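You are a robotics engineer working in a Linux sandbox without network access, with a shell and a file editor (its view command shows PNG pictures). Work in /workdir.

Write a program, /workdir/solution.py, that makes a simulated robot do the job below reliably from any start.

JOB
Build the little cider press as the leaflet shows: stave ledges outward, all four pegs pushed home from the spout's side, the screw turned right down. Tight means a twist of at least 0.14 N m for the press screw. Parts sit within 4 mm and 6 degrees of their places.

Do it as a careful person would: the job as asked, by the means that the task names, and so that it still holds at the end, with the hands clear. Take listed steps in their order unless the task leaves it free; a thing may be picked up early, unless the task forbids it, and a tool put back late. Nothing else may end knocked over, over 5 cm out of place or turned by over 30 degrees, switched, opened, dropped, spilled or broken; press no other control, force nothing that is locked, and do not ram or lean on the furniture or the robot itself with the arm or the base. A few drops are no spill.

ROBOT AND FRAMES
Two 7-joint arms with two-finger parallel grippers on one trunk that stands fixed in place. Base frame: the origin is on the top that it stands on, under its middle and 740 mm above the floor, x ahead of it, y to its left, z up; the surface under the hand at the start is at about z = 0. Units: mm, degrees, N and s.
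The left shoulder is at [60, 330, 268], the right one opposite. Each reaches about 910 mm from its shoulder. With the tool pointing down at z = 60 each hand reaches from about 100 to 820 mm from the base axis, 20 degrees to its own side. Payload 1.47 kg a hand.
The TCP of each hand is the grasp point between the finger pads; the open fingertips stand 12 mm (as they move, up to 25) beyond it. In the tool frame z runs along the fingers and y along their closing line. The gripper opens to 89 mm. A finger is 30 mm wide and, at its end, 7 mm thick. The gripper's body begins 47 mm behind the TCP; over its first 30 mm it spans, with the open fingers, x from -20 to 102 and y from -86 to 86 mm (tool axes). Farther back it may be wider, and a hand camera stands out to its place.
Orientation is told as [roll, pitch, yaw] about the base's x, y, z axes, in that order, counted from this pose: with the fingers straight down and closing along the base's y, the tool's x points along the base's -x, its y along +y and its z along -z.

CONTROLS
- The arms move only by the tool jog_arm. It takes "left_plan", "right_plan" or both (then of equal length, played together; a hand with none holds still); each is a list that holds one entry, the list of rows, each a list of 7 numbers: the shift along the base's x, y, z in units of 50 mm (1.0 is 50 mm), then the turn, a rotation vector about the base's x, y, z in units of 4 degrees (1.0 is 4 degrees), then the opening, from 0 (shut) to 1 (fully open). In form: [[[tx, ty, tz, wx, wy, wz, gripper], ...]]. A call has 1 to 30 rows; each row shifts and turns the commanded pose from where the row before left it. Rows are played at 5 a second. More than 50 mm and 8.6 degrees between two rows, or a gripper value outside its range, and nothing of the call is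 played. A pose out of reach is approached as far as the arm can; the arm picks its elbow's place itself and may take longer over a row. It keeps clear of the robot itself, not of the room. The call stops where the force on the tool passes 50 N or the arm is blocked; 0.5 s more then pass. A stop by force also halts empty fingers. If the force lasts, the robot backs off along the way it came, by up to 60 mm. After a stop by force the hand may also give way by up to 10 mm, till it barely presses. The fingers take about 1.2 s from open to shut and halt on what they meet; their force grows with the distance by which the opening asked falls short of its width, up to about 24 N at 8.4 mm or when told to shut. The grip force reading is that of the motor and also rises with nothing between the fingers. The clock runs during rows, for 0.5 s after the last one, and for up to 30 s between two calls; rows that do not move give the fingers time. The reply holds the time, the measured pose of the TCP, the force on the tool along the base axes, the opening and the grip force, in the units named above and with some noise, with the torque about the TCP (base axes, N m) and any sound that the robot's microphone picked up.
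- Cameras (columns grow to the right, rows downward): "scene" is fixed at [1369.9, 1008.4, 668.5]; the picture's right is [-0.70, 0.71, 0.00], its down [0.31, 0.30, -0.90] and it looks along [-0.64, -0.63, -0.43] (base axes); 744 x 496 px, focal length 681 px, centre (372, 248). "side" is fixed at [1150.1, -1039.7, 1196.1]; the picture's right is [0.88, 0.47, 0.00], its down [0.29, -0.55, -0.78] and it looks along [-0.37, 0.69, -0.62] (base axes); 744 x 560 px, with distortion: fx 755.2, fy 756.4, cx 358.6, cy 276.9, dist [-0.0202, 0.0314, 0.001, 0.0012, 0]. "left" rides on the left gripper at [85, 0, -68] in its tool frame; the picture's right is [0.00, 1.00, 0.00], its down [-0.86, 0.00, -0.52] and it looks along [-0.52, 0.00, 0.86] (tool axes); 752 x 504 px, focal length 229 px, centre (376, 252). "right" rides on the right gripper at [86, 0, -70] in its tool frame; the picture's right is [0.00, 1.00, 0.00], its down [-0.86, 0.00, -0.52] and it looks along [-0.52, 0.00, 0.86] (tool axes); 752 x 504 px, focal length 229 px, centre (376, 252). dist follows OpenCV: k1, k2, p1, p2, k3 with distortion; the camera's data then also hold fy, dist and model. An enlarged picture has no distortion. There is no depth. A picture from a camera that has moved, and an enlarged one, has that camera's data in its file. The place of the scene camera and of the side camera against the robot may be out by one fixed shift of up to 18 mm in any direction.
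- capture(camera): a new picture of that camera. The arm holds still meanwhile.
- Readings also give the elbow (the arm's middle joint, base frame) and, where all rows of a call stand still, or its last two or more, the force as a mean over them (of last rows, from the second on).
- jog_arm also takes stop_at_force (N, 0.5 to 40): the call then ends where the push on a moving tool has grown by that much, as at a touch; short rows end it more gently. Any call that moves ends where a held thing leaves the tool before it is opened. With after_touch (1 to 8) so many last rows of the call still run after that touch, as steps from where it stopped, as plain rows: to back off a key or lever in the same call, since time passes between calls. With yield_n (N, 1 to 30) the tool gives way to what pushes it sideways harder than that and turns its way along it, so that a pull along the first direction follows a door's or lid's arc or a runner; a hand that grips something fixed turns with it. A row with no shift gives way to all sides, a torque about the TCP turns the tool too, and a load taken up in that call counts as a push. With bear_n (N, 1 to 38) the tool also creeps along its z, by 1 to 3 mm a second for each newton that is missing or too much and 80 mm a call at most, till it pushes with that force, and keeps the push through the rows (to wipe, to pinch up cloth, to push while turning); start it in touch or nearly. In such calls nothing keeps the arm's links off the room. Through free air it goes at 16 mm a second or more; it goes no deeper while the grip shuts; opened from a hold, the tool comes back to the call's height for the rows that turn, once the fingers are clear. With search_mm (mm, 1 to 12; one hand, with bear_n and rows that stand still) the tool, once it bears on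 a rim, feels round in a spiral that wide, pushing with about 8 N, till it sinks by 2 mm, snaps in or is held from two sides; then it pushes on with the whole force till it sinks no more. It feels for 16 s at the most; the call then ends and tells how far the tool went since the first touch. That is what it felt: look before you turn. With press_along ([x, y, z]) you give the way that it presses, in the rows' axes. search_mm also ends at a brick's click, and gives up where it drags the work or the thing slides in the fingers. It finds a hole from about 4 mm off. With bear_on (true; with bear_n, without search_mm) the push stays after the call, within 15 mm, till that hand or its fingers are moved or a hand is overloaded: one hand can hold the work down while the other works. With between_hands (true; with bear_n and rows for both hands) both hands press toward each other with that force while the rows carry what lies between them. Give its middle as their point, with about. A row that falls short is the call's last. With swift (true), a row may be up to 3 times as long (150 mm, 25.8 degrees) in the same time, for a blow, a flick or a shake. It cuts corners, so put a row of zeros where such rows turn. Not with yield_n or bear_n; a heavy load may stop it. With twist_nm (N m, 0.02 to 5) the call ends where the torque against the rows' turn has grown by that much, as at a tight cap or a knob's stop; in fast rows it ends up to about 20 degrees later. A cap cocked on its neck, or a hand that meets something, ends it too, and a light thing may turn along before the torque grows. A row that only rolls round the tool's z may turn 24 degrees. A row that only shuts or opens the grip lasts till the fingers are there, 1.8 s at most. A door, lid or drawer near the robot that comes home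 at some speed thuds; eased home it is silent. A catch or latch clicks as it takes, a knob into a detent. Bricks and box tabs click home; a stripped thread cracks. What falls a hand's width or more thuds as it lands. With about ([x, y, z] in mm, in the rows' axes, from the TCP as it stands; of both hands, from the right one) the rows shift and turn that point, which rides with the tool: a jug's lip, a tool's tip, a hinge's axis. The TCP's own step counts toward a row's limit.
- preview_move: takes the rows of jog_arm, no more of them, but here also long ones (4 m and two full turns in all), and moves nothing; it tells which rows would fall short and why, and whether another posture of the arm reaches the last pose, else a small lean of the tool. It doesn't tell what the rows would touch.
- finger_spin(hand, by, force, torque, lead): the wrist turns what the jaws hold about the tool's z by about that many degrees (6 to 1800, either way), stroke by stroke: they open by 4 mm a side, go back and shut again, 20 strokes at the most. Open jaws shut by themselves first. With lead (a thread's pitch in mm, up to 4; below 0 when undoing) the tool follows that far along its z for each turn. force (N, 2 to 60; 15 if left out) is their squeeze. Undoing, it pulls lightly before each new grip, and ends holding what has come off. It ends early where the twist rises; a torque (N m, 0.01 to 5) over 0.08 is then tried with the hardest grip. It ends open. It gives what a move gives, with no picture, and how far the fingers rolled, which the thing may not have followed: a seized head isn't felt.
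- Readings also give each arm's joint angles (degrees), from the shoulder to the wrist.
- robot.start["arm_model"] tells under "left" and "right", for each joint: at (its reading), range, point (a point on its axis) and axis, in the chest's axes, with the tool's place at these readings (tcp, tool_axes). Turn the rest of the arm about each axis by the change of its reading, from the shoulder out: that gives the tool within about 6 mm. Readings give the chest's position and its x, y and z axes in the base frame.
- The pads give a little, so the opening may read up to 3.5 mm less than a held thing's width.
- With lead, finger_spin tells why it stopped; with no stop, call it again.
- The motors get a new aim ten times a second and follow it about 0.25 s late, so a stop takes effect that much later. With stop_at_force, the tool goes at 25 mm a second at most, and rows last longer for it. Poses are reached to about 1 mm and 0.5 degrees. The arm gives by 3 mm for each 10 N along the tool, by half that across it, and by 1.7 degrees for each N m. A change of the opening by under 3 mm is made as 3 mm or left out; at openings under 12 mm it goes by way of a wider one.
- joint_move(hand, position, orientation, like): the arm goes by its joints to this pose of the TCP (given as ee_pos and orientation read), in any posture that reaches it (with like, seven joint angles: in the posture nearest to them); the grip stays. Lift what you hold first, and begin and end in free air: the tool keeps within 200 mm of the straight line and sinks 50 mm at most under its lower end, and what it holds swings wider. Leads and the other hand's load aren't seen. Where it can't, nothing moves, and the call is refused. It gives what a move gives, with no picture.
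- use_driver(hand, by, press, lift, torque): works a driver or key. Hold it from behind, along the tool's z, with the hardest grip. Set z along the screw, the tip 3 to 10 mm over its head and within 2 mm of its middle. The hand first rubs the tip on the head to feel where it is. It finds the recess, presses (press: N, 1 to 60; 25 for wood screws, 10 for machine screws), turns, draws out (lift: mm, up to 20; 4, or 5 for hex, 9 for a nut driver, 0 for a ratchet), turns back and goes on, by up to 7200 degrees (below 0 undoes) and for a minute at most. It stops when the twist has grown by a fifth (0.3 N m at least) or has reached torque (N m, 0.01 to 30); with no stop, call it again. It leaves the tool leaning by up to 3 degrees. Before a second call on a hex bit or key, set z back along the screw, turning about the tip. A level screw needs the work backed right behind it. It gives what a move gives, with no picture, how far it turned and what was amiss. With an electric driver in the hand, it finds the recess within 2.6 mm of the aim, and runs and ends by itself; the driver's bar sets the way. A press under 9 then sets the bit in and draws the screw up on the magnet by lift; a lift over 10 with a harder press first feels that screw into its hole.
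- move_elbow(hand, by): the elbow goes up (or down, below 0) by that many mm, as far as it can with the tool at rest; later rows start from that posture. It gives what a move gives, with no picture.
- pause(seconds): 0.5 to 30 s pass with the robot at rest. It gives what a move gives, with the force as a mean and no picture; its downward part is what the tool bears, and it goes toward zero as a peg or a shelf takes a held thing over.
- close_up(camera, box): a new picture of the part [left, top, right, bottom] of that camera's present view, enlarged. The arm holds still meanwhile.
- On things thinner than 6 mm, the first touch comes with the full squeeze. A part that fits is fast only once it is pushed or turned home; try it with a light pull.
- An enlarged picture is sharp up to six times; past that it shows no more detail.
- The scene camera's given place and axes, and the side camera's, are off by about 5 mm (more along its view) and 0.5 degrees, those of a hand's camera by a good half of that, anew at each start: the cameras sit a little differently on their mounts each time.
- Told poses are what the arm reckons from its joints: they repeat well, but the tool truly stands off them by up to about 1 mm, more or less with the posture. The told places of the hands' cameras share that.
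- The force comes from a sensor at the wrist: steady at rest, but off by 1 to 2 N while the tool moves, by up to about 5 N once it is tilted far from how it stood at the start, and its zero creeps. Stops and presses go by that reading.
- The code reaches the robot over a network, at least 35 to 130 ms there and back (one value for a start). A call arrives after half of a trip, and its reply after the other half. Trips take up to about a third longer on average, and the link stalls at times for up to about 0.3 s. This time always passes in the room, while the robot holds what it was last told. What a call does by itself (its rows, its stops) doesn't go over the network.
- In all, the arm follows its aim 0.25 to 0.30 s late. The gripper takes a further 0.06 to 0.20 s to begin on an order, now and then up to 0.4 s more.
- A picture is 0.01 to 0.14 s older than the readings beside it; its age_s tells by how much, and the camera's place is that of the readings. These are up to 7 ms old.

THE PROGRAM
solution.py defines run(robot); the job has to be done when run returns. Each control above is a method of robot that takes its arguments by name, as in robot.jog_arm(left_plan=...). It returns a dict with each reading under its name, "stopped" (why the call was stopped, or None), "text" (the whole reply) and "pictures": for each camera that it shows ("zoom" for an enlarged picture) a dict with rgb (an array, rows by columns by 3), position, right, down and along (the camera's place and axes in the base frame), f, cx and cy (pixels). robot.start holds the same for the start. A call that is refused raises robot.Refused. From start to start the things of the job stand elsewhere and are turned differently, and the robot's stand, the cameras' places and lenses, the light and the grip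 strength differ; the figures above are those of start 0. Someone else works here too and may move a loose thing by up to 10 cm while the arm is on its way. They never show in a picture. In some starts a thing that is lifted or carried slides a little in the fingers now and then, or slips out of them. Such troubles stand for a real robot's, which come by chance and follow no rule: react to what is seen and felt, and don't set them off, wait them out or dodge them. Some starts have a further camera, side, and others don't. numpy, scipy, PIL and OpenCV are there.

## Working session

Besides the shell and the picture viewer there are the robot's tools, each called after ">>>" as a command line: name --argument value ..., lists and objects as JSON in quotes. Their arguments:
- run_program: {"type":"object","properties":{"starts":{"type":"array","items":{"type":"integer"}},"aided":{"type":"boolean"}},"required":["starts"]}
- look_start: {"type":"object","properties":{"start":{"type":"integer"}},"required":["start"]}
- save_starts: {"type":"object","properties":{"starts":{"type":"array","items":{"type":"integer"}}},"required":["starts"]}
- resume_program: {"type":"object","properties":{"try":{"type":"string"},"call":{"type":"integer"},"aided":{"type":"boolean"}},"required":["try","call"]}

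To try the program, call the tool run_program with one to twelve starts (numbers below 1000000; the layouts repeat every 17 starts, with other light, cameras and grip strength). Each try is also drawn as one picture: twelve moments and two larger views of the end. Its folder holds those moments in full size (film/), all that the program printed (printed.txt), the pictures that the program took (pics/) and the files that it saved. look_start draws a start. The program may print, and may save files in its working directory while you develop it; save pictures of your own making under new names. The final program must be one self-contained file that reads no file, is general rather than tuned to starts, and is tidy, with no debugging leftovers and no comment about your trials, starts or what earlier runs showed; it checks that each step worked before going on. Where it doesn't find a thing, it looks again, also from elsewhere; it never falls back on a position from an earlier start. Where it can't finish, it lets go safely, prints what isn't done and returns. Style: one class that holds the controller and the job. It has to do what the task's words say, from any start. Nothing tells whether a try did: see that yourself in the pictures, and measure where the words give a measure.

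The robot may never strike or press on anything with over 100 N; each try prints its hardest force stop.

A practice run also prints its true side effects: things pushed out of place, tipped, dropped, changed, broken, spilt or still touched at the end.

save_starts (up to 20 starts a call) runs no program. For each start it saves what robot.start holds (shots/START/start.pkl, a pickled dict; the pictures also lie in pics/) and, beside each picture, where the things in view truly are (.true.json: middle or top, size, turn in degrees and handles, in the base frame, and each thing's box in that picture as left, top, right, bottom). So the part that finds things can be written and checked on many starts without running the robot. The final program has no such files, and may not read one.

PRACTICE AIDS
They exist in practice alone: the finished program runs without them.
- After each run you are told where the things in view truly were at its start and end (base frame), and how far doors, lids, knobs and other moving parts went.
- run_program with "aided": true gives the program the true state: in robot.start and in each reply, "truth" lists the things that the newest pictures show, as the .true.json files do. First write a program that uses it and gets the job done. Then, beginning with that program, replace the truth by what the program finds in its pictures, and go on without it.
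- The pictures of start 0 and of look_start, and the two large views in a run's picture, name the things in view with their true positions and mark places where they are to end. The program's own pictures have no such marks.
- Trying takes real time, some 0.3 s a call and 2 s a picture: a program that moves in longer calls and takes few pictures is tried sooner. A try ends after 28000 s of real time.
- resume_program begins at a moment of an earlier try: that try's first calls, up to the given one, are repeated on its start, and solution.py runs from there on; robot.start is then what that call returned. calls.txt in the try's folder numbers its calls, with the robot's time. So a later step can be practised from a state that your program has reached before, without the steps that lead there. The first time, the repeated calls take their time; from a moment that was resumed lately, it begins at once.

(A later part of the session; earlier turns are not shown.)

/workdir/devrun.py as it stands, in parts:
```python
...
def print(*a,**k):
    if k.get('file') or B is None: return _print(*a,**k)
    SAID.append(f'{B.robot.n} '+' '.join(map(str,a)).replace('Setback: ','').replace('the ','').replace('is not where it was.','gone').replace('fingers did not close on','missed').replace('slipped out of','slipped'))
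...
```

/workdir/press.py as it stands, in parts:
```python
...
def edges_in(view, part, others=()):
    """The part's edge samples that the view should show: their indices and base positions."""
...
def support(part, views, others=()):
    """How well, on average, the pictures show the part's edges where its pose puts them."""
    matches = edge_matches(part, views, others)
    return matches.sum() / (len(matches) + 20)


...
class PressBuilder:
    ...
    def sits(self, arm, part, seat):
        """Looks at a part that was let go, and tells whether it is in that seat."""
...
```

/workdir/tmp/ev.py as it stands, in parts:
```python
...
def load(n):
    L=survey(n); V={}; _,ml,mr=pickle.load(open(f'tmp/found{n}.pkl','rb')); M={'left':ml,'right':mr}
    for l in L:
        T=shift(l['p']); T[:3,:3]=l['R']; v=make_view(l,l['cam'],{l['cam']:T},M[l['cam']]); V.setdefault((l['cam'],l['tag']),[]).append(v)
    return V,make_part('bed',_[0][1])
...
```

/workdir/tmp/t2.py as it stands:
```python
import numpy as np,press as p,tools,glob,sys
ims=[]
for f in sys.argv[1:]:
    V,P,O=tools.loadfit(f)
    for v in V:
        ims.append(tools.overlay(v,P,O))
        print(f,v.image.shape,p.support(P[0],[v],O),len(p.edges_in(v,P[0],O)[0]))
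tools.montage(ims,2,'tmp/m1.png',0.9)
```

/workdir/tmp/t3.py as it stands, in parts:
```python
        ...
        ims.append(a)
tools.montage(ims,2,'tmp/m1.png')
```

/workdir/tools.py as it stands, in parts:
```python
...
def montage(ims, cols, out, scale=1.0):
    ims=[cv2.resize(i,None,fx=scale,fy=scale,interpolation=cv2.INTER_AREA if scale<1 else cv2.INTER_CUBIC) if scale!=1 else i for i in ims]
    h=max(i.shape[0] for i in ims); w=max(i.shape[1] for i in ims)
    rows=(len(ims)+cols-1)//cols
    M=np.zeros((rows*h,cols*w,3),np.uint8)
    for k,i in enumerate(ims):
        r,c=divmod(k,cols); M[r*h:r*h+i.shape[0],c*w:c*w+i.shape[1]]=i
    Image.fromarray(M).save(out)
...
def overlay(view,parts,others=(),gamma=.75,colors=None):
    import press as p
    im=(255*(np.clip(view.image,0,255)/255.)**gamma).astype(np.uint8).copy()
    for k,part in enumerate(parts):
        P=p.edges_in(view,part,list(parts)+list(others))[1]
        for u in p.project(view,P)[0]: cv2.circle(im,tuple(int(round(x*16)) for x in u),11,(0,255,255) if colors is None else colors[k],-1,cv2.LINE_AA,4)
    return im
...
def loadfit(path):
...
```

>>> run_program --starts '[121,122,123,126,127,128,129,133,134,135]'

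```text
start 121: the program ran to its end; ended at 1383 s after 771 calls; force stops 0; side effects: none; picture: runs/036_start121/film.png
truly, at the start (base frame, mm): press bed middle [507.0, 182.0, 36.0], turned 85.0 degrees; basket stave middle [602.0, -241.0, 58.0], turned -4.0 degrees; basket stave middle [606.0, -191.0, 58.0], turned -4.0 degrees; basket stave middle [609.0, -141.0, 58.0], turned -4.0 degrees; basket stave middle [612.0, -91.0, 58.0], turned -4.0 degrees; basket stave middle [616.0, -41.0, 58.0], turned -4.0 degrees; basket stave middle [531.0, -236.0, 58.0], turned -4.0 degrees; basket stave middle [534.0, -186.0, 58.0], turned -4.0 degrees; basket stave middle [537.0, -136.0, 58.0], turned -4.0 degrees; basket stave middle [540.0, -86.0, 58.0], turned -4.0 degrees; basket stave middle [544.0, -36.0, 58.0], turned -4.0 degrees; iron hoop middle [426.0, -184.0, 18.0], turned 86.0 degrees; pressing plate middle [473.0, 468.0, 62.0], turned 1.0 degrees; oak upright middle [312.0, 432.0, 101.0], turned 179.0 degrees; oak upright middle [311.0, 520.0, 101.0], turned -130.0 degrees; dark peg middle [599.0, 419.0, 22.0], turned 92.0 degrees
truly, at the end (base frame, mm): press bed middle [507.0, 182.0, 36.0], turned 85.0 degrees; basket stave middle [448.0, 203.0, 102.0], turned 157.0 degrees; basket stave middle [461.0, 144.0, 102.0], turned -131.0 degrees; basket stave middle [445.0, 171.0, 102.0], turned -167.0 degrees; basket stave middle [546.0, 195.0, 102.0], turned 13.0 degrees; basket stave middle [500.0, 234.0, 102.0], turned 85.0 degrees; basket stave middle [523.0, 139.0, 102.0], turned -59.0 degrees; basket stave middle [491.0, 131.0, 102.0], turned -95.0 degrees; basket stave middle [543.0, 162.0, 102.0], turned -23.0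 degrees; basket stave middle [529.0, 222.0, 102.0], turned 49.0 degrees; basket stave middle [469.0, 227.0, 102.0], turned 121.0 degrees; iron hoop middle [496.0, 182.0, 142.0], turned 85.0 degrees; pressing plate middle [496.0, 182.0, 120.0], turned 48.0 degrees; oak upright middle [506.0, 301.0, 123.0], turned -95.0 degrees; oak upright middle [485.0, 66.0, 123.0], turned 85.0 degrees; dark peg middle [514.0, 300.0, 210.0], turned 85.0 degrees
771 The press is built.
placed 20 real 1927

start 122: the program ran to its end; ended at 1354 s after 759 calls; force stops 0; side effects: none; picture: runs/036_start122/film.png
truly, at the start (base frame, mm): press bed middle [493.0, 204.0, 36.0], turned 173.0 degrees; basket stave middle [626.0, -187.0, 58.0], turned 7.0 degrees; basket stave middle [620.0, -137.0, 58.0], turned 7.0 degrees; basket stave middle [614.0, -87.0, 58.0], turned 7.0 degrees; basket stave middle [608.0, -38.0, 58.0], turned 7.0 degrees; basket stave middle [602.0, 12.0, 58.0], turned 7.0 degrees; basket stave middle [555.0, -195.0, 58.0], turned 7.0 degrees; basket stave middle [548.0, -146.0, 58.0], turned 7.0 degrees; basket stave middle [542.0, -96.0, 58.0], turned 7.0 degrees; basket stave middle [536.0, -47.0, 58.0], turned 7.0 degrees; basket stave middle [530.0, 3.0, 58.0], turned 7.0 degrees; iron hoop middle [442.0, -164.0, 18.0], turned 97.0 degrees; pressing plate middle [474.0, 428.0, 62.0], turned 77.0 degrees; oak upright middle [387.0, 408.0, 112.0], turned 93.0 degrees; oak upright middle [285.0, 444.0, 101.0], turned -134.0 degrees; dark peg middle [631.0, 382.0, 15.0], turned -24.0 degrees
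truly, at the end (base frame, mm): press bed middle [493.0, 204.0, 36.0], turned 173.0 degrees; basket stave middle [440.0, 200.0, 102.0], turned 173.0 degrees; basket stave middle [470.0, 146.0, 102.0], turned -115.0 degrees; basket stave middle [501.0, 142.0, 102.0], turned -79.0 degrees; basket stave middle [537.0, 217.0, 102.0], turned 29.0 degrees; basket stave middle [543.0, 186.0, 102.0], turned -7.0 degrees; basket stave middle [447.0, 168.0, 102.0], turned -151.0 degrees; basket stave middle [529.0, 158.0, 102.0], turned -43.0 degrees; basket stave middle [482.0, 243.0, 102.0], turned 101.0 degrees; basket stave middle [514.0, 239.0, 102.0], turned 65.0 degrees; basket stave middle [454.0, 228.0, 102.0], turned 137.0 degrees; iron hoop middle [491.0, 192.0, 142.0], turned 173.0 degrees; pressing plate middle [492.0, 193.0, 120.0], turned 40.0 degrees; oak upright middle [609.0, 178.0, 123.0], turned -7.0 degrees; oak upright middle [374.0, 208.0, 123.0], turned 173.0 degrees; dark peg middle [375.0, 215.0, 210.0], turned -7.0 degrees
759 The press is built.
placed 20 real 2210

start 123: the program ran to its end; ended at 1350 s after 791 calls; force stops 0; side effects: none; picture: runs/036_start123/film.png
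truly, at the start (base frame, mm): press bed middle [463.0, 197.0, 36.0], turned 85.0 degrees; basket stave middle [615.0, -243.0, 58.0], turned -4.0 degrees; basket stave middle [619.0, -193.0, 58.0], turned -4.0 degrees; basket stave middle [623.0, -143.0, 58.0], turned -4.0 degrees; basket stave middle [627.0, -93.0, 58.0], turned -4.0 degrees; basket stave middle [631.0, -43.0, 58.0], turned -4.0 degrees; basket stave middle [543.0, -237.0, 58.0], turned -4.0 degrees; basket stave middle [547.0, -187.0, 58.0], turned -4.0 degrees; basket stave middle [551.0, -138.0, 58.0], turned -4.0 degrees; basket stave middle [555.0, -88.0, 58.0], turned -4.0 degrees; basket stave middle [559.0, -38.0, 58.0], turned -4.0 degrees; iron hoop middle [426.0, -205.0, 18.0], turned 67.0 degrees; pressing plate middle [469.0, 455.0, 62.0], turned 81.0 degrees; oak upright middle [313.0, 339.0, 101.0], turned 95.0 degrees; oak upright middle [454.0, 524.0, 44.0], turned -53.0 degrees; dark peg middle [678.0, 414.0, 6.0], turned 168.0 degrees
truly, at the end (base frame, mm): press bed middle [463.0, 197.0, 36.0], turned 85.0 degrees; basket stave middle [404.0, 218.0, 102.0], turned 157.0 degrees; basket stave middle [418.0, 159.0, 102.0], turned -131.0 degrees; basket stave middle [401.0, 186.0, 102.0], turned -167.0 degrees; basket stave middle [499.0, 178.0, 102.0], turned -23.0 degrees; basket stave middle [486.0, 237.0, 102.0], turned 49.0 degrees; basket stave middle [478.0, 154.0, 102.0], turned -59.0 degrees; basket stave middle [447.0, 146.0, 102.0], turned -95.0 degrees; basket stave middle [502.0, 209.0, 102.0], turned 13.0 degrees; basket stave middle [456.0, 249.0, 102.0], turned 85.0 degrees; basket stave middle [425.0, 243.0, 102.0], turned 121.0 degrees; iron hoop middle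 [451.0, 198.0, 142.0], turned -95.0 degrees; pressing plate middle [451.0, 197.0, 120.0], turned 75.0 degrees; oak upright middle [441.0, 81.0, 123.0], turned 85.0 degrees; oak upright middle [462.0, 316.0, 123.0], turned 85.0 degrees; dark peg middle [470.0, 315.0, 210.0], turned -95.0 degrees
572 missed peg.; 791 The press is built.
placed 20 real 1930

start 126: the program ran to its end; ended at 1298 s after 764 calls; force stops 0; side effects: none; picture: runs/036_start126/film.png
truly, at the start (base frame, mm): press bed middle [445.0, 173.0, 36.0], turned 90.0 degrees; basket stave middle [609.0, -244.0, 58.0], turned -5.0 degrees; basket stave middle [613.0, -194.0, 58.0], turned -5.0 degrees; basket stave middle [617.0, -144.0, 58.0], turned -5.0 degrees; basket stave middle [621.0, -95.0, 58.0], turned -5.0 degrees; basket stave middle [625.0, -45.0, 58.0], turned -5.0 degrees; basket stave middle [537.0, -238.0, 58.0], turned -5.0 degrees; basket stave middle [541.0, -188.0, 58.0], turned -5.0 degrees; basket stave middle [545.0, -138.0, 58.0], turned -5.0 degrees; basket stave middle [549.0, -89.0, 58.0], turned -5.0 degrees; basket stave middle [553.0, -39.0, 58.0], turned -5.0 degrees; iron hoop middle [433.0, -184.0, 18.0], turned 85.0 degrees; pressing plate middle [474.0, 499.0, 62.0], turned -18.0 degrees; oak upright middle [324.0, 421.0, 101.0], turned -128.0 degrees; oak upright middle [291.0, 531.0, 101.0], turned -54.0 degrees; dark peg middle [679.0, 389.0, 10.0], turned -87.0 degrees
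truly, at the end (base frame, mm): press bed middle [445.0, 173.0, 36.0], turned 90.0 degrees; basket stave middle [384.0, 189.0, 102.0], turned 162.0 degrees; basket stave middle [403.0, 131.0, 102.0], turned -126.0 degrees; basket stave middle [384.0, 158.0, 102.0], turned -162.0 degrees; basket stave middle [434.0, 121.0, 102.0], turned -90.0 degrees; basket stave middle [403.0, 215.0, 102.0], turned 126.0 degrees; basket stave middle [464.0, 132.0, 102.0], turned -54.0 degrees; basket stave middle [482.0, 157.0, 102.0], turned -18.0 degrees; basket stave middle [483.0, 190.0, 102.0], turned 18.0 degrees; basket stave middle [433.0, 225.0, 102.0], turned 90.0 degrees; basket stave middle [463.0, 215.0, 102.0], turned 54.0 degrees; iron hoop middle [433.0, 173.0, 142.0], turned -90.0 degrees; pressing plate middle [432.0, 174.0, 120.0], turned -25.0 degrees; oak upright middle [433.0, 292.0, 123.0], turned -90.0 degrees; oak upright middle [433.0, 56.0, 123.0], turned -90.0 degrees; dark peg middle [441.0, 55.0, 210.0], turned 90.0 degrees
764 The press is built.
placed 20 real 2174

start 127: the program ran to its end; ended at 1418 s after 820 calls; force stops 0; side effects: none; picture: runs/036_start127/film.png
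truly, at the start (base frame, mm): press bed middle [487.0, 198.0, 36.0], turned 89.0 degrees; basket stave middle [611.0, -234.0, 58.0], turned -1.0 degrees; basket stave middle [612.0, -184.0, 58.0], turned -1.0 degrees; basket stave middle [613.0, -134.0, 58.0], turned -1.0 degrees; basket stave middle [614.0, -84.0, 58.0], turned -1.0 degrees; basket stave middle [614.0, -34.0, 58.0], turned -1.0 degrees; basket stave middle [539.0, -233.0, 58.0], turned -1.0 degrees; basket stave middle [540.0, -183.0, 58.0], turned -1.0 degrees; basket stave middle [541.0, -133.0, 58.0], turned -1.0 degrees; basket stave middle [542.0, -83.0, 58.0], turned -1.0 degrees; basket stave middle [542.0, -33.0, 58.0], turned -1.0 degrees; iron hoop middle [432.0, -186.0, 18.0], turned 89.0 degrees; pressing plate middle [485.0, 455.0, 62.0], turned 90.0 degrees; oak upright middle [328.0, 560.0, 101.0], turned 134.0 degrees; oak upright middle [439.0, 563.0, 25.0], turned -113.0 degrees; dark peg middle [583.0, 395.0, 22.0], turned 90.0 degrees
truly, at the end (base frame, mm): press bed middle [487.0, 198.0, 36.0], turned 89.0 degrees; basket stave middle [426.0, 215.0, 102.0], turned 161.0 degrees; basket stave middle [444.0, 157.0, 102.0], turned -127.0 degrees; basket stave middle [474.0, 147.0, 102.0], turned -91.0 degrees; basket stave middle [525.0, 213.0, 102.0], turned 17.0 degrees; basket stave middle [524.0, 181.0, 102.0], turned -20.0 degrees; basket stave middle [426.0, 183.0, 102.0], turned -163.0 degrees; basket stave middle [505.0, 156.0, 102.0], turned -55.0 degrees; basket stave middle [476.0, 250.0, 102.0], turned 89.0 degrees; basket stave middle [507.0, 239.0, 102.0], turned 53.0 degrees; basket stave middle [445.0, 240.0, 102.0], turned 125.0 degrees; iron hoop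 middle [476.0, 197.0, 142.0], turned -91.0 degrees; pressing plate middle [475.0, 197.0, 120.0], turned 64.0 degrees; oak upright middle [473.0, 80.0, 123.0], turned -91.0 degrees; oak upright middle [478.0, 316.0, 123.0], turned 89.0 degrees; dark peg middle [485.0, 315.0, 210.0], turned 89.0 degrees
819 The press is built.
placed 20 real 2299

start 128: the program ran to its end; ended at 1464 s after 819 calls; force stops 0; side effects: none; picture: runs/036_start128/film.png
truly, at the start (base frame, mm): press bed middle [498.0, 198.0, 36.0], turned 90.0 degrees; basket stave middle [618.0, -243.0, 58.0], turned 5.0 degrees; basket stave middle [614.0, -193.0, 58.0], turned 5.0 degrees; basket stave middle [609.0, -144.0, 58.0], turned 5.0 degrees; basket stave middle [605.0, -94.0, 58.0], turned 5.0 degrees; basket stave middle [601.0, -44.0, 58.0], turned 5.0 degrees; basket stave middle [546.0, -249.0, 58.0], turned 5.0 degrees; basket stave middle [542.0, -200.0, 58.0], turned 5.0 degrees; basket stave middle [538.0, -150.0, 58.0], turned 5.0 degrees; basket stave middle [533.0, -100.0, 58.0], turned 5.0 degrees; basket stave middle [529.0, -50.0, 58.0], turned 5.0 degrees; iron hoop middle [435.0, -214.0, 18.0], turned 95.0 degrees; pressing plate middle [499.0, 463.0, 62.0], turned 90.0 degrees; oak upright middle [342.0, 384.0, 21.0], turned -153.0 degrees; oak upright middle [303.0, 525.0, 101.0], turned 101.0 degrees; dark peg middle [629.0, 380.0, 15.0], turned -143.0 degrees
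truly, at the end (base frame, mm): press bed middle [498.0, 198.0, 36.0], turned 90.0 degrees; basket stave middle [438.0, 182.0, 102.0], turned -162.0 degrees; basket stave middle [487.0, 146.0, 102.0], turned -90.0 degrees; basket stave middle [456.0, 156.0, 102.0], turned -126.0 degrees; basket stave middle [536.0, 214.0, 102.0], turned 18.0 degrees; basket stave middle [536.0, 182.0, 102.0], turned -18.0 degrees; basket stave middle [438.0, 214.0, 102.0], turned 162.0 degrees; basket stave middle [517.0, 156.0, 102.0], turned -54.0 degrees; basket stave middle [487.0, 250.0, 102.0], turned 90.0 degrees; basket stave middle [518.0, 239.0, 102.0], turned 54.0 degrees; basket stave middle [457.0, 240.0, 102.0], turned 126.0 degrees; iron hoop middle [487.0, 198.0, 142.0], turned -90.0 degrees; pressing plate middle [486.0, 198.0, 120.0], turned 58.0 degrees; oak upright middle [487.0, 316.0, 123.0], turned -90.0 degrees; oak upright middle [487.0, 80.0, 123.0], turned 89.0 degrees; dark peg middle [495.0, 316.0, 210.0], turned -90.0 degrees
435 there is no free way for right arm.; 437 there is no free way for right arm.; 458 there is no free way for right arm.; 458 there is no free way for right arm.; 811 The press is built.
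placed 20 real 2169

start 129: the program ran to its end; ended at 1519 s after 812 calls; force stops 0; side effects: none; picture: runs/036_start129/film.png
truly, at the start (base frame, mm): press bed middle [487.0, 182.0, 36.0], turned 90.0 degrees; basket stave middle [602.0, -242.0, 58.0], turned -6.0 degrees; basket stave middle [607.0, -193.0, 58.0], turned -6.0 degrees; basket stave middle [612.0, -143.0, 58.0], turned -6.0 degrees; basket stave middle [617.0, -93.0, 58.0], turned -6.0 degrees; basket stave middle [623.0, -43.0, 58.0], turned -6.0 degrees; basket stave middle [530.0, -235.0, 58.0], turned -6.0 degrees; basket stave middle [536.0, -185.0, 58.0], turned -6.0 degrees; basket stave middle [541.0, -135.0, 58.0], turned -6.0 degrees; basket stave middle [546.0, -86.0, 58.0], turned -6.0 degrees; basket stave middle [551.0, -36.0, 58.0], turned -6.0 degrees; iron hoop middle [428.0, -179.0, 18.0], turned 84.0 degrees; pressing plate middle [485.0, 455.0, 62.0], turned 90.0 degrees; oak upright middle [320.0, 440.0, 101.0], turned -152.0 degrees; oak upright middle [314.0, 570.0, 101.0], turned 144.0 degrees; dark peg middle [661.0, 378.0, 13.0], turned -119.0 degrees
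truly, at the end (base frame, mm): press bed middle [487.0, 182.0, 36.0], turned 90.0 degrees; basket stave middle [427.0, 198.0, 102.0], turned 163.0 degrees; basket stave middle [446.0, 139.0, 102.0], turned -126.0 degrees; basket stave middle [426.0, 165.0, 102.0], turned -161.0 degrees; basket stave middle [445.0, 223.0, 102.0], turned 126.0 degrees; basket stave middle [525.0, 197.0, 102.0], turned 18.0 degrees; basket stave middle [506.0, 139.0, 102.0], turned -53.0 degrees; basket stave middle [476.0, 130.0, 102.0], turned -90.0 degrees; basket stave middle [525.0, 166.0, 102.0], turned -18.0 degrees; basket stave middle [506.0, 224.0, 102.0], turned 54.0 degrees; basket stave middle [476.0, 233.0, 102.0], turned 90.0 degrees; iron hoop middle [475.0, 181.0, 142.0], turned -90.0 degrees; pressing plate middle [475.0, 179.0, 120.0], turned 32.0 degrees; oak upright middle [475.0, 300.0, 123.0], turned -90.0 degrees; oak upright middle [476.0, 63.0, 123.0], turned 90.0 degrees; dark peg middle [484.0, 63.0, 210.0], turned 90.0 degrees
274 stave does not sit in its place.; 530 missed peg.; 812 The press is built.
placed 20 real 2255

start 133: the program ran to its end; ended at 1604 s after 869 calls; force stops 0; side effects: none; picture: runs/036_start133/film.png
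truly, at the start (base frame, mm): press bed middle [494.0, 176.0, 36.0], turned 88.0 degrees; basket stave middle [609.0, -236.0, 58.0], turned -1.0 degrees; basket stave middle [610.0, -186.0, 58.0], turned -1.0 degrees; basket stave middle [611.0, -136.0, 58.0], turned -1.0 degrees; basket stave middle [612.0, -86.0, 58.0], turned -1.0 degrees; basket stave middle [613.0, -36.0, 58.0], turned -1.0 degrees; basket stave middle [537.0, -235.0, 58.0], turned -1.0 degrees; basket stave middle [538.0, -185.0, 58.0], turned -1.0 degrees; basket stave middle [539.0, -135.0, 58.0], turned -1.0 degrees; basket stave middle [540.0, -85.0, 58.0], turned -1.0 degrees; basket stave middle [541.0, -35.0, 58.0], turned -1.0 degrees; iron hoop middle [430.0, -188.0, 18.0], turned 89.0 degrees; pressing plate middle [474.0, 481.0, 62.0], turned -154.0 degrees; oak upright middle [285.0, 372.0, 101.0], turned -14.0 degrees; oak upright middle [472.0, 405.0, 28.0], turned 94.0 degrees; dark peg middle [583.0, 395.0, 22.0], turned 90.0 degrees
truly, at the end (base frame, mm): press bed middle [494.0, 176.0, 36.0], turned 88.0 degrees; basket stave middle [435.0, 195.0, 102.0], turned 160.0 degrees; basket stave middle [451.0, 137.0, 102.0], turned -128.0 degrees; basket stave middle [434.0, 163.0, 102.0], turned -164.0 degrees; basket stave middle [454.0, 220.0, 102.0], turned 125.0 degrees; basket stave middle [581.0, 205.0, 45.0], turned -154.0 degrees; basket stave middle [511.0, 134.0, 102.0], turned -57.0 degrees; basket stave middle [481.0, 125.0, 102.0], turned -93.0 degrees; basket stave middle [533.0, 191.0, 102.0], turned 16.0 degrees; basket stave middle [515.0, 218.0, 102.0], turned 52.0 degrees; basket stave middle [485.0, 229.0, 102.0], turned 87.0 degrees; iron hoop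 middle [485.0, 177.0, 142.0], turned -93.0 degrees; pressing plate middle [483.0, 179.0, 120.0], turned -15.0 degrees; oak upright middle [478.0, 59.0, 123.0], turned -92.0 degrees; oak upright middle [487.0, 295.0, 123.0], turned 88.0 degrees; dark peg middle [495.0, 295.0, 210.0], turned 88.0 degrees
360 missed hoop.; 365 hoop gone; 378 screw cannot be gripped.; 415 hoop did not go into its place.; 622 peg is not home.; 869 The press is built.
placed 20 real 2338

start 134: the program ran to its end; ended at 1439 s after 804 calls; force stops 0; side effects: none; picture: runs/036_start134/film.png
truly, at the start (base frame, mm): press bed middle [485.0, 190.0, 36.0], turned 90.0 degrees; basket stave middle [601.0, -213.0, 58.0], turned 2.0 degrees; basket stave middle [599.0, -163.0, 58.0], turned 2.0 degrees; basket stave middle [598.0, -113.0, 58.0], turned 2.0 degrees; basket stave middle [597.0, -63.0, 58.0], turned 2.0 degrees; basket stave middle [595.0, -13.0, 58.0], turned 2.0 degrees; basket stave middle [529.0, -215.0, 58.0], turned 2.0 degrees; basket stave middle [527.0, -165.0, 58.0], turned 2.0 degrees; basket stave middle [526.0, -115.0, 58.0], turned 2.0 degrees; basket stave middle [525.0, -65.0, 58.0], turned 2.0 degrees; basket stave middle [523.0, -15.0, 58.0], turned 2.0 degrees; iron hoop middle [420.0, -172.0, 18.0], turned 92.0 degrees; pressing plate middle [474.0, 439.0, 62.0], turned -162.0 degrees; oak upright middle [260.0, 600.0, 16.0], turned 58.0 degrees; oak upright middle [327.0, 367.0, 21.0], turned -124.0 degrees; dark peg middle [634.0, 397.0, 17.0], turned -81.0 degrees
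truly, at the end (base frame, mm): press bed middle [485.0, 190.0, 36.0], turned 90.0 degrees; basket stave middle [425.0, 206.0, 102.0], turned 162.0 degrees; basket stave middle [444.0, 148.0, 102.0], turned -126.0 degrees; basket stave middle [424.0, 174.0, 102.0], turned -162.0 degrees; basket stave middle [523.0, 206.0, 102.0], turned 18.0 degrees; basket stave middle [523.0, 174.0, 102.0], turned -18.0 degrees; basket stave middle [504.0, 148.0, 102.0], turned -54.0 degrees; basket stave middle [474.0, 138.0, 102.0], turned -90.0 degrees; basket stave middle [474.0, 242.0, 102.0], turned 90.0 degrees; basket stave middle [505.0, 232.0, 102.0], turned 54.0 degrees; basket stave middle [443.0, 232.0, 102.0], turned 126.0 degrees; iron hoop middle [474.0, 190.0, 142.0], turned -90.0 degrees; pressing plate middle [474.0, 191.0, 120.0], turned 127.0 degrees; oak upright middle [474.0, 308.0, 123.0], turned -90.0 degrees; oak upright middle [474.0, 72.0, 123.0], turned 90.0 degrees; dark peg middle [482.0, 308.0, 210.0], turned 90.0 degrees
803 The press is built.
placed 20 real 2108

start 135: the program ran to its end; ended at 1587 s after 889 calls; force stops 0; side effects: none; picture: runs/036_start135/film.png
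truly, at the start (base frame, mm): press bed middle [493.0, 216.0, 36.0], turned 2.0 degrees; basket stave middle [615.0, -231.0, 58.0], turned 1.0 degrees; basket stave middle [614.0, -181.0, 58.0], turned 1.0 degrees; basket stave middle [614.0, -131.0, 58.0], turned 1.0 degrees; basket stave middle [613.0, -81.0, 58.0], turned 1.0 degrees; basket stave middle [613.0, -31.0, 58.0], turned 1.0 degrees; basket stave middle [543.0, -232.0, 58.0], turned 1.0 degrees; basket stave middle [542.0, -182.0, 58.0], turned 1.0 degrees; basket stave middle [542.0, -132.0, 58.0], turned 1.0 degrees; basket stave middle [541.0, -82.0, 58.0], turned 1.0 degrees; basket stave middle [541.0, -32.0, 58.0], turned 1.0 degrees; iron hoop middle [434.0, -188.0, 18.0], turned 91.0 degrees; pressing plate middle [447.0, 461.0, 62.0], turned 108.0 degrees; oak upright middle [429.0, 350.0, 101.0], turned 82.0 degrees; oak upright middle [321.0, 382.0, 101.0], turned -62.0 degrees; dark peg middle [648.0, 355.0, 6.0], turned -105.0 degrees
truly, at the end (base frame, mm): press bed middle [493.0, 216.0, 36.0], turned 2.0 degrees; basket stave middle [452.0, 195.0, 102.0], turned -141.0 degrees; basket stave middle [479.0, 177.0, 102.0], turned -105.0 degrees; basket stave middle [545.0, 229.0, 102.0], turned 2.0 degrees; basket stave middle [533.0, 259.0, 102.0], turned 39.0 degrees; basket stave middle [536.0, 198.0, 102.0], turned -34.0 degrees; basket stave middle [441.0, 225.0, 102.0], turned -178.0 degrees; basket stave middle [475.0, 275.0, 102.0], turned 111.0 degrees; basket stave middle [511.0, 178.0, 102.0], turned -70.0 degrees; basket stave middle [507.0, 277.0, 102.0], turned 74.0 degrees; basket stave middle [449.0, 256.0, 102.0], turned 146.0 degrees; iron hoop middle [492.0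, 227.0, 142.0], turned -178.0 degrees; pressing plate middle [493.0, 228.0, 120.0], turned 92.0 degrees; oak upright middle [611.0, 232.0, 123.0], turned -178.0 degrees; oak upright middle [375.0, 222.0, 123.0], turned -178.0 degrees; dark peg middle [376.0, 214.0, 210.0], turned -177.0 degrees
319 stave did not go into its place.; 889 The press is built.
placed 20 real 2073
```

```bash
cd /workdir; ./lx 036_start133 1 4 42 | cut -c1-210
```

```text
sits True short 0.4
tate 350 ['stave']
inspect hoop ([430.6,-187.9,10.0],[88.8,-0.2,-0.6]) left grip ([0.0,77.0,26.9],[-90.0,0.0,180.0]) 8
fit inspect hoop [ 0.67 1.15 -0.03 0.9 0.47 1.13] s0.66/0.68
EXC the fingers did not close on the hoop
tate 360 ['stave']
inspect hoop ([429.4,-187.2,9.9],[89.9,0.3,0.3]) left grip ([0.0,-77.0,26.9],[-90.0,0.0,180.0]) 8
fit inspect hoop [ 1.56 1.91 -0.56 -0.35 -0.52 -150.82] s0.12/0.21
EXC the hoop is not where it was
tate 365 ['stave']
378 survey_again [ 428. -186. 17.] new [('hoop',([422.5,-148.0,7.9],[91.8,3.7,1.7]),(0.4))] missing {} 32
tate 378 ['stave']
378 aside screw
EXC the screw cannot be gripped
tate 378 ['stave']
inspect hoop ([422.5,-148.0,7.9],[91.8,3.7,1.7]) right grip ([0.0,-77.0,26.9],[-90.0,0.0,180.0]) 8
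fit inspect hoop [ 1.41 0.1 2.9 -1.49 -3.85 -1.91] s0.66/0.63
put hoop right cost 0.0 [10]
fit held hoop [ 2.01 0.09 0.6 0. 31.23 0.04] s0.35/0.54 17s
fit held hoop [ 2.82 -0.2 2.25 0.01 0.1 -0.02] s0.41/0.39 29s
415 survey_again [483. 177. 134.] new [] missing {'screw': 1} 25
EXC the hoop did not go into its place
tate 415 ['stave']
put hoop right cost 6.0 [10]
fit held hoop [ 0.3 0.41 9.12 0.01 24.02 0.02] s0.36/0.41 19s
enter False [ 0.36 -1.83 10.42 -0.02 -0.3 -0.86]
fit held hoop [-2.56 -0.43 1.42 -0.04 36.47 -0.02] s0.63/0.43 48s
enter False [-0.82 0.13 16.98 0.16 0.38 0.88]
fit held hoop [-2.43 -0.4 1.46 -0.05 36.51 -0.02] s0.62/0.44 40s
enter False [-0.31 -0.9 16.95 -0.06 -0.04 0.09]
fit held hoop [-2.15 -0.45 1.25 -0.05 36.64 0.01] s0.62/0.43 31s
enter False [-0.92 0.48 17.17 0.22 -0.21 -0.02]
fit held hoop [-2.23 -0.42 1.32 -0.04 36.78 -0.01] s0.61/0.44 35s
enter True [ 0.13 0.17 1.07 -0.11 -0. -0.02]
fit sits hoop [ 0.24 3.76 -0.61 -0.72 -0.08 -0.09] s0.69/0.54
sits True short 0.5
tate 466 ['hoop']
inspect plate ([473.1,482.3,10.5],[-21.8,0.2,-0.2]) left grip ([0.0,0.0,98.8],[90.0,0.0,180.0]) 30
fit inspect plate [ 0.33 -0.54 -0.12 0.27 -0.29 0. ] s0.74/0.71
put plate left cost 3.0 [11]
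fit held plate [ 0.4 -0.49 -0.27 0.01 -0.17 0. ] s0.68/0.41 2s
enter True [ 0.37 0. 0.64 -0.07 -0.03 0.1 ]
fit sits plate [ 0.65 -0.88 -0.16 0.08 -0.2 0. ] s0.71/0.55
sits True short 0.5
tate 494 ['hoop']
inspect upright ([283.7,373.7,0.5],[-13.6,0.1,-0.0]) left grip ([11.9,0.0,161.9],[0.0,45.0,180.0]) 30
fit inspect upright [ 2.43 0.06 -0.18 0.06 0. -1.08] s0.70/0.70
```

View /workdir/runs/036_start133/film.png

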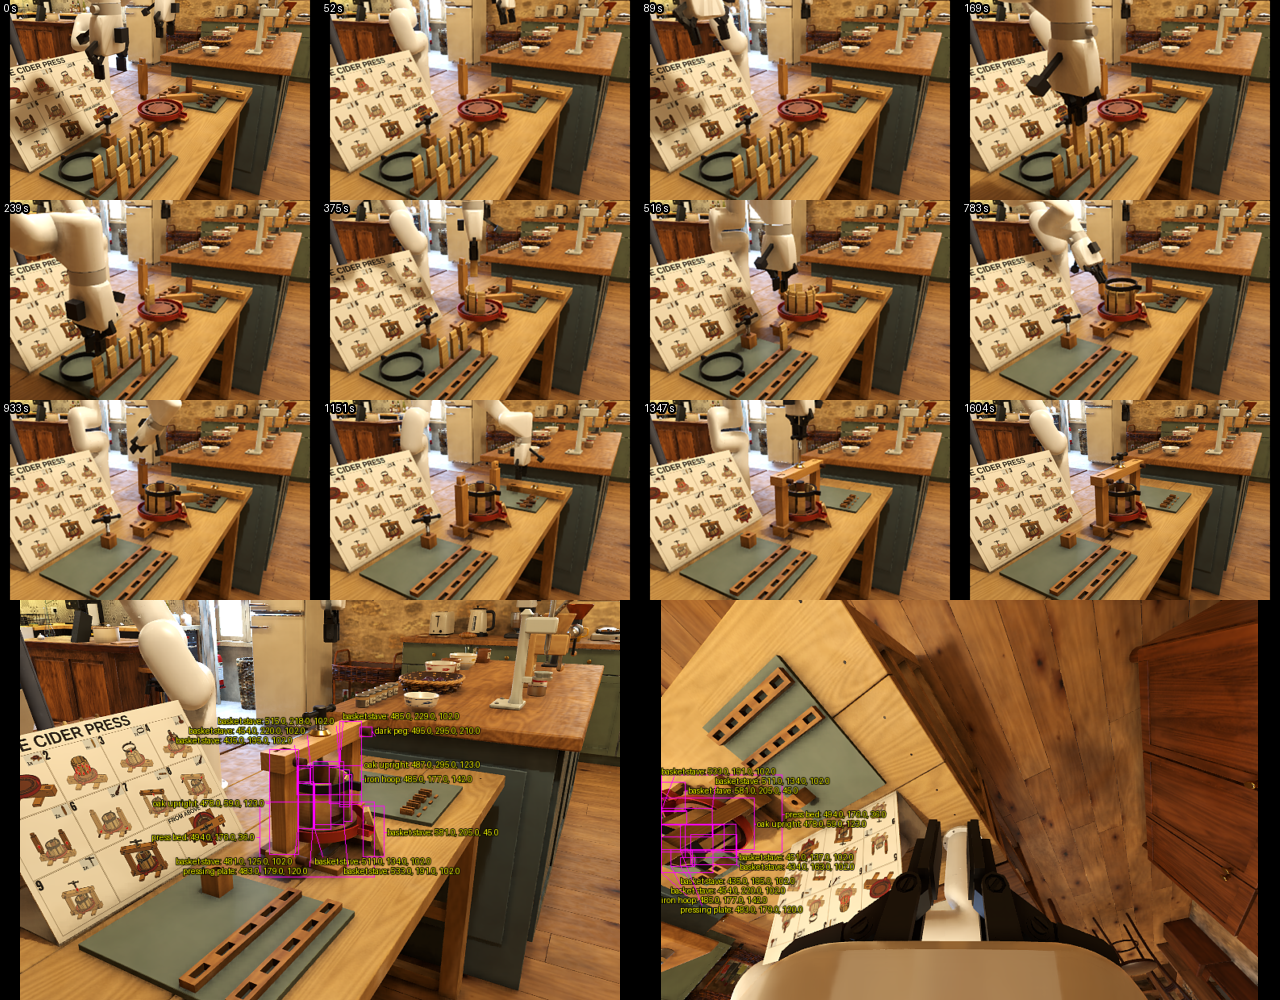

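```bash
cd /workdir && ./lg 036_start133 352 430 150 | grep -v "^3[67][0-9] . .*12.0,\|^4[01][0-9] . .*,12.0," | sed -e 's/ T \[[^]]*\]//' | cut -c1-120 | head -64; ./p tmp/t2.py '036_start133/fit0355*' '036_start133/fit0393*' 2>&1 | tail -4; ls runs/036_start133 | grep "fit03[5-9]\|fit04[0-3]"
```

```text
352 l 558.0 [351.6,-246.1,85.8] [-0.1,0.4,178.6] F [-0.21,0.53,0.28] g 16.0 
354 l 559.8 [352.5,-186.6,86.5] [-0.1,0.4,178.6] F [-0.25,0.63,0.13] g 16.0 
# fit inspect hoop [ 0.67 1.15 -0.03 0.9 0.47 1.13] s0.66/0.68
356 l 561.7 [353.0,-186.8,82.4] [0.2,-0.3,179.7] F [-0.25,0.49,0.27] g 16.0 
357 l 564.5 [352.6,-186.9,37.5] [0.2,-0.3,179.6] F [-0.19,0.48,0.24] g 16.0 
358 l 566.1 [352.6,-186.9,37.4] [0.2,-0.3,179.6] F [-0.26,0.53,0.28] g 0.0 
359 l 567.7 [352.6,-186.9,37.4] [0.2,-0.3,179.6] F [-0.27,0.55,0.26] g 16.0 
360 l 569.5 [352.3,-186.3,87.9] [0.2,-0.3,179.6] F [-0.4,0.77,0.19] g 16.0 
# EXC the fingers did not close on the hoop
#state 360 ['stave']
# inspect hoop ([429.4,-187.2,9.9],[89.9,0.3,0.3]) left grip ([0.0,-77.0,26.9],[-90.0,0.0,180.0]) 8
361 joint l 573.2 [446.8,-232.0,111.4] [0.2,-0.3,179.7] F [-0.3,0.6,0.2] g 16.0 
362 l 575.2 [446.8,-232.1,111.5] [0.2,-0.3,179.7] F [-0.3,0.61,0.25] g 16.0 
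364 l 577.2 [507.1,-186.8,86.2] [0.2,-0.3,179.7] F [-0.19,0.66,0.08] g 16.0 
# fit inspect hoop [ 1.56 1.91 -0.56 -0.35 -0.52 -150.82] s0.12/0.21
# EXC the hoop is not where it was
#state 365 ['stave']
366 joint l 582.3 [329.9,520.4,380.5] [0.0,0.2,-160.1] F [-0.3,0.5,0.1] g 16.0 
367 l 583.5 [330.3,520.2,380.3] [0.0,0.1,-160.1] F [-0.24,0.55,0.19] g 16.0 
368 joint r 585.5 [297.4,-209.3,343.2] [-0.1,12.3,179.9] F [-0.9,0.3,-0.3] g 20.0 
369 r 586.8 [297.8,-209.7,343.3] [-0.2,12.2,179.8] F [-1.01,0.35,-0.34] g 20.0 
371 r 588.1 [327.6,-209.3,343.4] [-0.2,12.1,179.8] F [-0.33,0.29,-0.23] g 20.0 
373 r 589.4 [297.8,-179.5,343.6] [-0.2,12.2,179.8] F [-1.45,0.88,-0.51] g 20.0 
# 378 survey_again [ 428. -186. 17.] new [('hoop',([422.5,-148.0,7.9],[91.8,3.7,1.7]),(0.4))] missing {} 32
#state 378 ['stave']
# 378 aside screw
# EXC the screw cannot be gripped
#state 378 ['stave']
# inspect hoop ([422.5,-148.0,7.9],[91.8,3.7,1.7]) right grip ([0.0,-77.0,26.9],[-90.0,0.0,180.0]) 8
379 joint r 620.6 [443.3,-186.0,111.3] [3.9,-1.9,-178.4] F [-0.5,0.2,-0.8] g 20.0 
380 r 622.1 [443.6,-185.9,111.4] [3.9,-1.7,-178.4] F [-0.51,0.23,-0.47] g 16.0 
382 r 624.1 [501.7,-140.6,82.2] [3.9,-1.7,-178.4] F [-0.31,0.17,-0.46] g 16.0 
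# fit inspect hoop [ 1.41 0.1 2.9 -1.49 -3.85 -1.91] s0.66/0.63
384 r 627.6 [499.5,-146.9,82.7] [0.1,0.1,179.6] F [-0.71,0.26,-0.15] g 16.0 
385 r 630.4 [499.4,-146.4,37.3] [0.1,0.1,179.6] F [-0.78,0.34,-0.42] g 16.0 
386 r 632.0 [499.4,-146.8,37.2] [-0.1,0.0,179.7] F [-0.89,0.14,0.25] g 7.9 
387 r 633.8 [500.2,-146.5,45.7] [-0.1,0.2,179.7] F [-0.41,0.58,-2.32] g 7.9 
388 r 636.5 [499.5,-147.0,82.2] [-0.1,0.2,179.7] F [-0.5,0.25,-2.36] g 7.9 
# put hoop right cost 0.0 [10]
389 r 638.8 [499.7,-146.8,180.2] [-0.1,-0.1,179.9] F [-0.68,0.84,-2.99] g 7.9 
390 joint r 642.4 [407.5,178.5,201.5] [-0.7,-0.2,-3.0] F [0.2,-3.3,-0.5] g 10.8 
391 r 643.6 [407.7,178.3,201.4] [-0.8,-0.2,-3.1] F [0.15,-3.33,-0.58] g 10.8 
# fit guide bed [-0.48 -0.9 -0.29 0. -0.01 -0.08] 0.73
# fit held hoop [ 2.01 0.09 0.6 0. 31.23 0.04] s0.35/0.54 17s
395 r 654.5 [400.8,178.0,198.9] [-0.9,-30.9,-2.6] F [-0.71,-2.15,-1.81] g 10.4 
396 r 656.1 [400.5,179.0,189.6] [-1.5,-31.6,-2.9] F [-1.5,-2.2,0.1] g 10.4 ["row 5: F
397 r 658.5 [400.8,179.1,206.4] [-0.5,-31.2,-2.5] F [-0.37,-2.6,-1.59] g 10.4 
398 r 659.7 [400.7,179.3,199.5] [-0.5,-31.5,-2.5] F [-0.45,-2.47,-0.54] g 10.4 
# fit guide bed [ 0.11 0.22 -0.12 0.01 -0.02 0.01] 0.72
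# fit held hoop [ 2.82 -0.2 2.25 0.01 0.1 -0.02] s0.41/0.39 29s
402 r 680.3 [409.7,179.5,202.4] [0.1,0.0,-3.1] F [-0.54,-2.92,0.11] g 10.4 
403 r 681.6 [408.5,179.5,196.7] [-0.1,-0.2,-3.4] F [-0.7,-2.5,0.5] g 10.4 ["row 3: F
404 r 683.6 [409.9,179.9,210.0] [0.2,0.3,-1.7] F [-0.49,-2.62,-1.41] g 10.4 
405 joint r 688.2 [362.7,115.3,343.7] [0.2,12.0,-179.7] F [-0.4,0.6,-1.4] g 7.9 
408 r 690.7 [392.3,114.9,343.1] [-0.1,11.9,179.9] F [0.06,0.74,-1.79] g 7.9 
410 r 692.0 [362.1,144.9,343.5] [-0.1,11.9,179.9] F [-0.97,0.5,-1.55] g 7.9 
412 r 693.4 [332.2,114.9,343.0] [-0.1,11.9,179.9] F [-0.81,-0.17,-2.04] g 7.9 
414 r 694.8 [362.0,84.9,343.5] [-0.1,11.9,179.9] F [-0.02,0.2,-1.58] g 7.9 
# 415 survey_again [483. 177. 134.] new [] missing {'screw': 1} 25
# EXC the hoop did not go into its place
#state 415 ['stave']
# put hoop right cost 6.0 [10]
416 joint r 709.7 [410.2,179.2,210.0] [-0.7,-0.4,-3.5] F [-1.1,-2.6,0.1] g 9.5 
417 r 710.9 [410.5,179.1,203.1] [-0.8,-0.4,-3.0] F [-1.14,-2.29,-0.2] g 9.5 
  File "/workdir/tools.py", line 32, in loadfit
    V,(P,O)=pickle.load(open(glob.glob('/workdir/runs/'+path)[0],'rb'))
                             ~~~~~~~~~~~~~~~~~~~~~~~~~~~~~~~~^^^
IndexError: list index out of range
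fit0350_sits.pkl
fit0355_inspect.pkl
fit0365_inspect.pkl
fit0378_scan.pkl
fit0383_inspect.pkl
fit0394_held.pkl
fit0401_held.pkl
fit0415_scan.pkl
fit0420_held.pkl
fit0430_held.pkl
```

```bash
cd /workdir && grep -h "fit held hoop" runs/03[56]_start*/log.txt | cut -c16-80 | sort -k5 | awk '{print}' | tr -s ' ' | awk -F'[][]' '{split($2,a," "); printf "%s/%s ", a[3], a[5]}'; echo; cat > tmp/t7.py <<'E'
import numpy as np,press as p,tools,glob,pickle,sys
from press import *
np.set_printoptions(precision=2,suppress=True,linewidth=200)
ims=[]
for f in sorted(glob.glob('runs/03[56]_start*/fit*sits.pkl')):
    if pickle.load(open(f,'rb'))[1][0][0][0]!='hoop': continue
    V,P,O=tools.loadfit(f[5:]); S=[o for o in O if o.name=='stave']
    if len(V)<2: continue
    print(f[5:17],np.array([support(s,V[:1],O+P) for s in S]),np.array([len(edges_in(V[0],s,O+P)[0]) for s in S]))
    if '133' in f: ims+=[tools.overlay(v,S,O+P) for v in V]
tools.montage(ims,2,'tmp/m1.png',.9)
E
./p tmp/t7.py
```

```text
0./0.16 0.27/-0.55 2.25/0.1 0.1/-0.04 0.03/0.25 0.76/0.16 0.13/0.22 -0.47/-0.17 -0.04/-0.34 0.32/0.11 0.13/0.01 0.39/-0.36 0.6/31.23 9.12/24.02 1.16/0.11 1.42/36.47 1.32/36.78 1.46/36.51 1.25/36.64 0.51/0.01 -0.17/-0.37 1.57/0.11 -0.42/0.19 -0.43/-0.19 -0.73/-0.35 -1.3/-5.53 
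035_start102 [0.59 0.61 0.63 0.51 0.59 0.59 0.66 0.63 0.44 0.7 ] [120 119 131 139 132 138 131 131 133 131]
035_start103 [0.55 0.64 0.37 0.54 0.   0.13 0.48 0.62 0.58 0.53] [ 64  96  32 119   0  16  55  98  86  84]
035_start105 [0.53 0.   0.   0.35 0.35 0.6  0.54 0.55 0.55 0.65] [ 73   0   0  31  19  95  59 108  61 106]
035_start107 [0.6  0.   0.3  0.41 0.   0.46 0.35 0.47 0.45 0.28] [110   0  58  92   0  81  28  63  98  24]
035_start108 [0.4  0.61 0.64 0.7  0.59 0.56 0.   0.42 0.   0.67] [ 36  58 108 113  97  61   0  44   0  98]
035_start113 [0.37 0.5  0.64 0.64 0.55 0.55 0.57 0.59 0.64 0.61] [134 131 131 131 104 132 131 131 104 139]
035_start114 [0.61 0.62 0.49 0.55 0.61 0.66 0.62 0.47 0.64 0.64] [131 100 132 100 131 131 135 135 131 132]
035_start115 [0.68 0.66 0.54 0.55 0.5  0.53 0.54 0.55 0.57 0.54] [123 131 133 132 121 112 132 131 131 133]
035_start118 [0.46 0.44 0.58 0.56 0.66 0.62 0.49 0.44 0.45 0.65] [133 140 116 138 131 117 133 131 131 118]
036_start121 [0.63 0.7  0.6  0.62 0.59 0.59 0.51 0.45 0.58 0.43] [131 132 132 135 132 131 134 140 139 140]
036_start122 [0.55 0.   0.43 0.44 0.   0.49 0.64 0.51 0.54 0.49] [ 98   0  36  40   0  62  97  57 108 116]
036_start123 [0.66 0.54 0.39 0.68 0.54 0.   0.47 0.   0.48 0.4 ] [116  90  42 112  59   0  60   0 114  45]
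036_start126 [0.59 0.54 0.57 0.58 0.63 0.62 0.62 0.65 0.54 0.63] [133 120 131 132 131 132 120 131 133 131]
036_start127 [0.43 0.63 0.51 0.   0.41 0.56 0.52 0.53 0.44 0.  ] [ 46  99  57   0  40  77  62 118 105   0]
036_start128 [0.56 0.59 0.52 0.   0.   0.62 0.35 0.45 0.37 0.61] [ 91  62  58   0   0  91  26 103  23 108]
036_start129 [0.61 0.47 0.38 0.64 0.38 0.65 0.59 0.56 0.48 0.61] [131 131 134 125 123 139 132 131 131 139]
036_start133 [0.23 0.44 0.38 0.49 0.41 0.55 0.49 0.45 0.29 0.57] [ 46 107 104 115 103  74  31  31  17  73]
036_start134 [0.63 0.63 0.57 0.57 0.58 0.66 0.66 0.52 0.49 0.59] [104 131 135 104 133 133 131 134 131 131]
036_start135 [0.6  0.6  0.62 0.58 0.66 0.7  0.62 0.6  0.56 0.7 ] [131 132 131 136 132 134  96 139 132  96]
```

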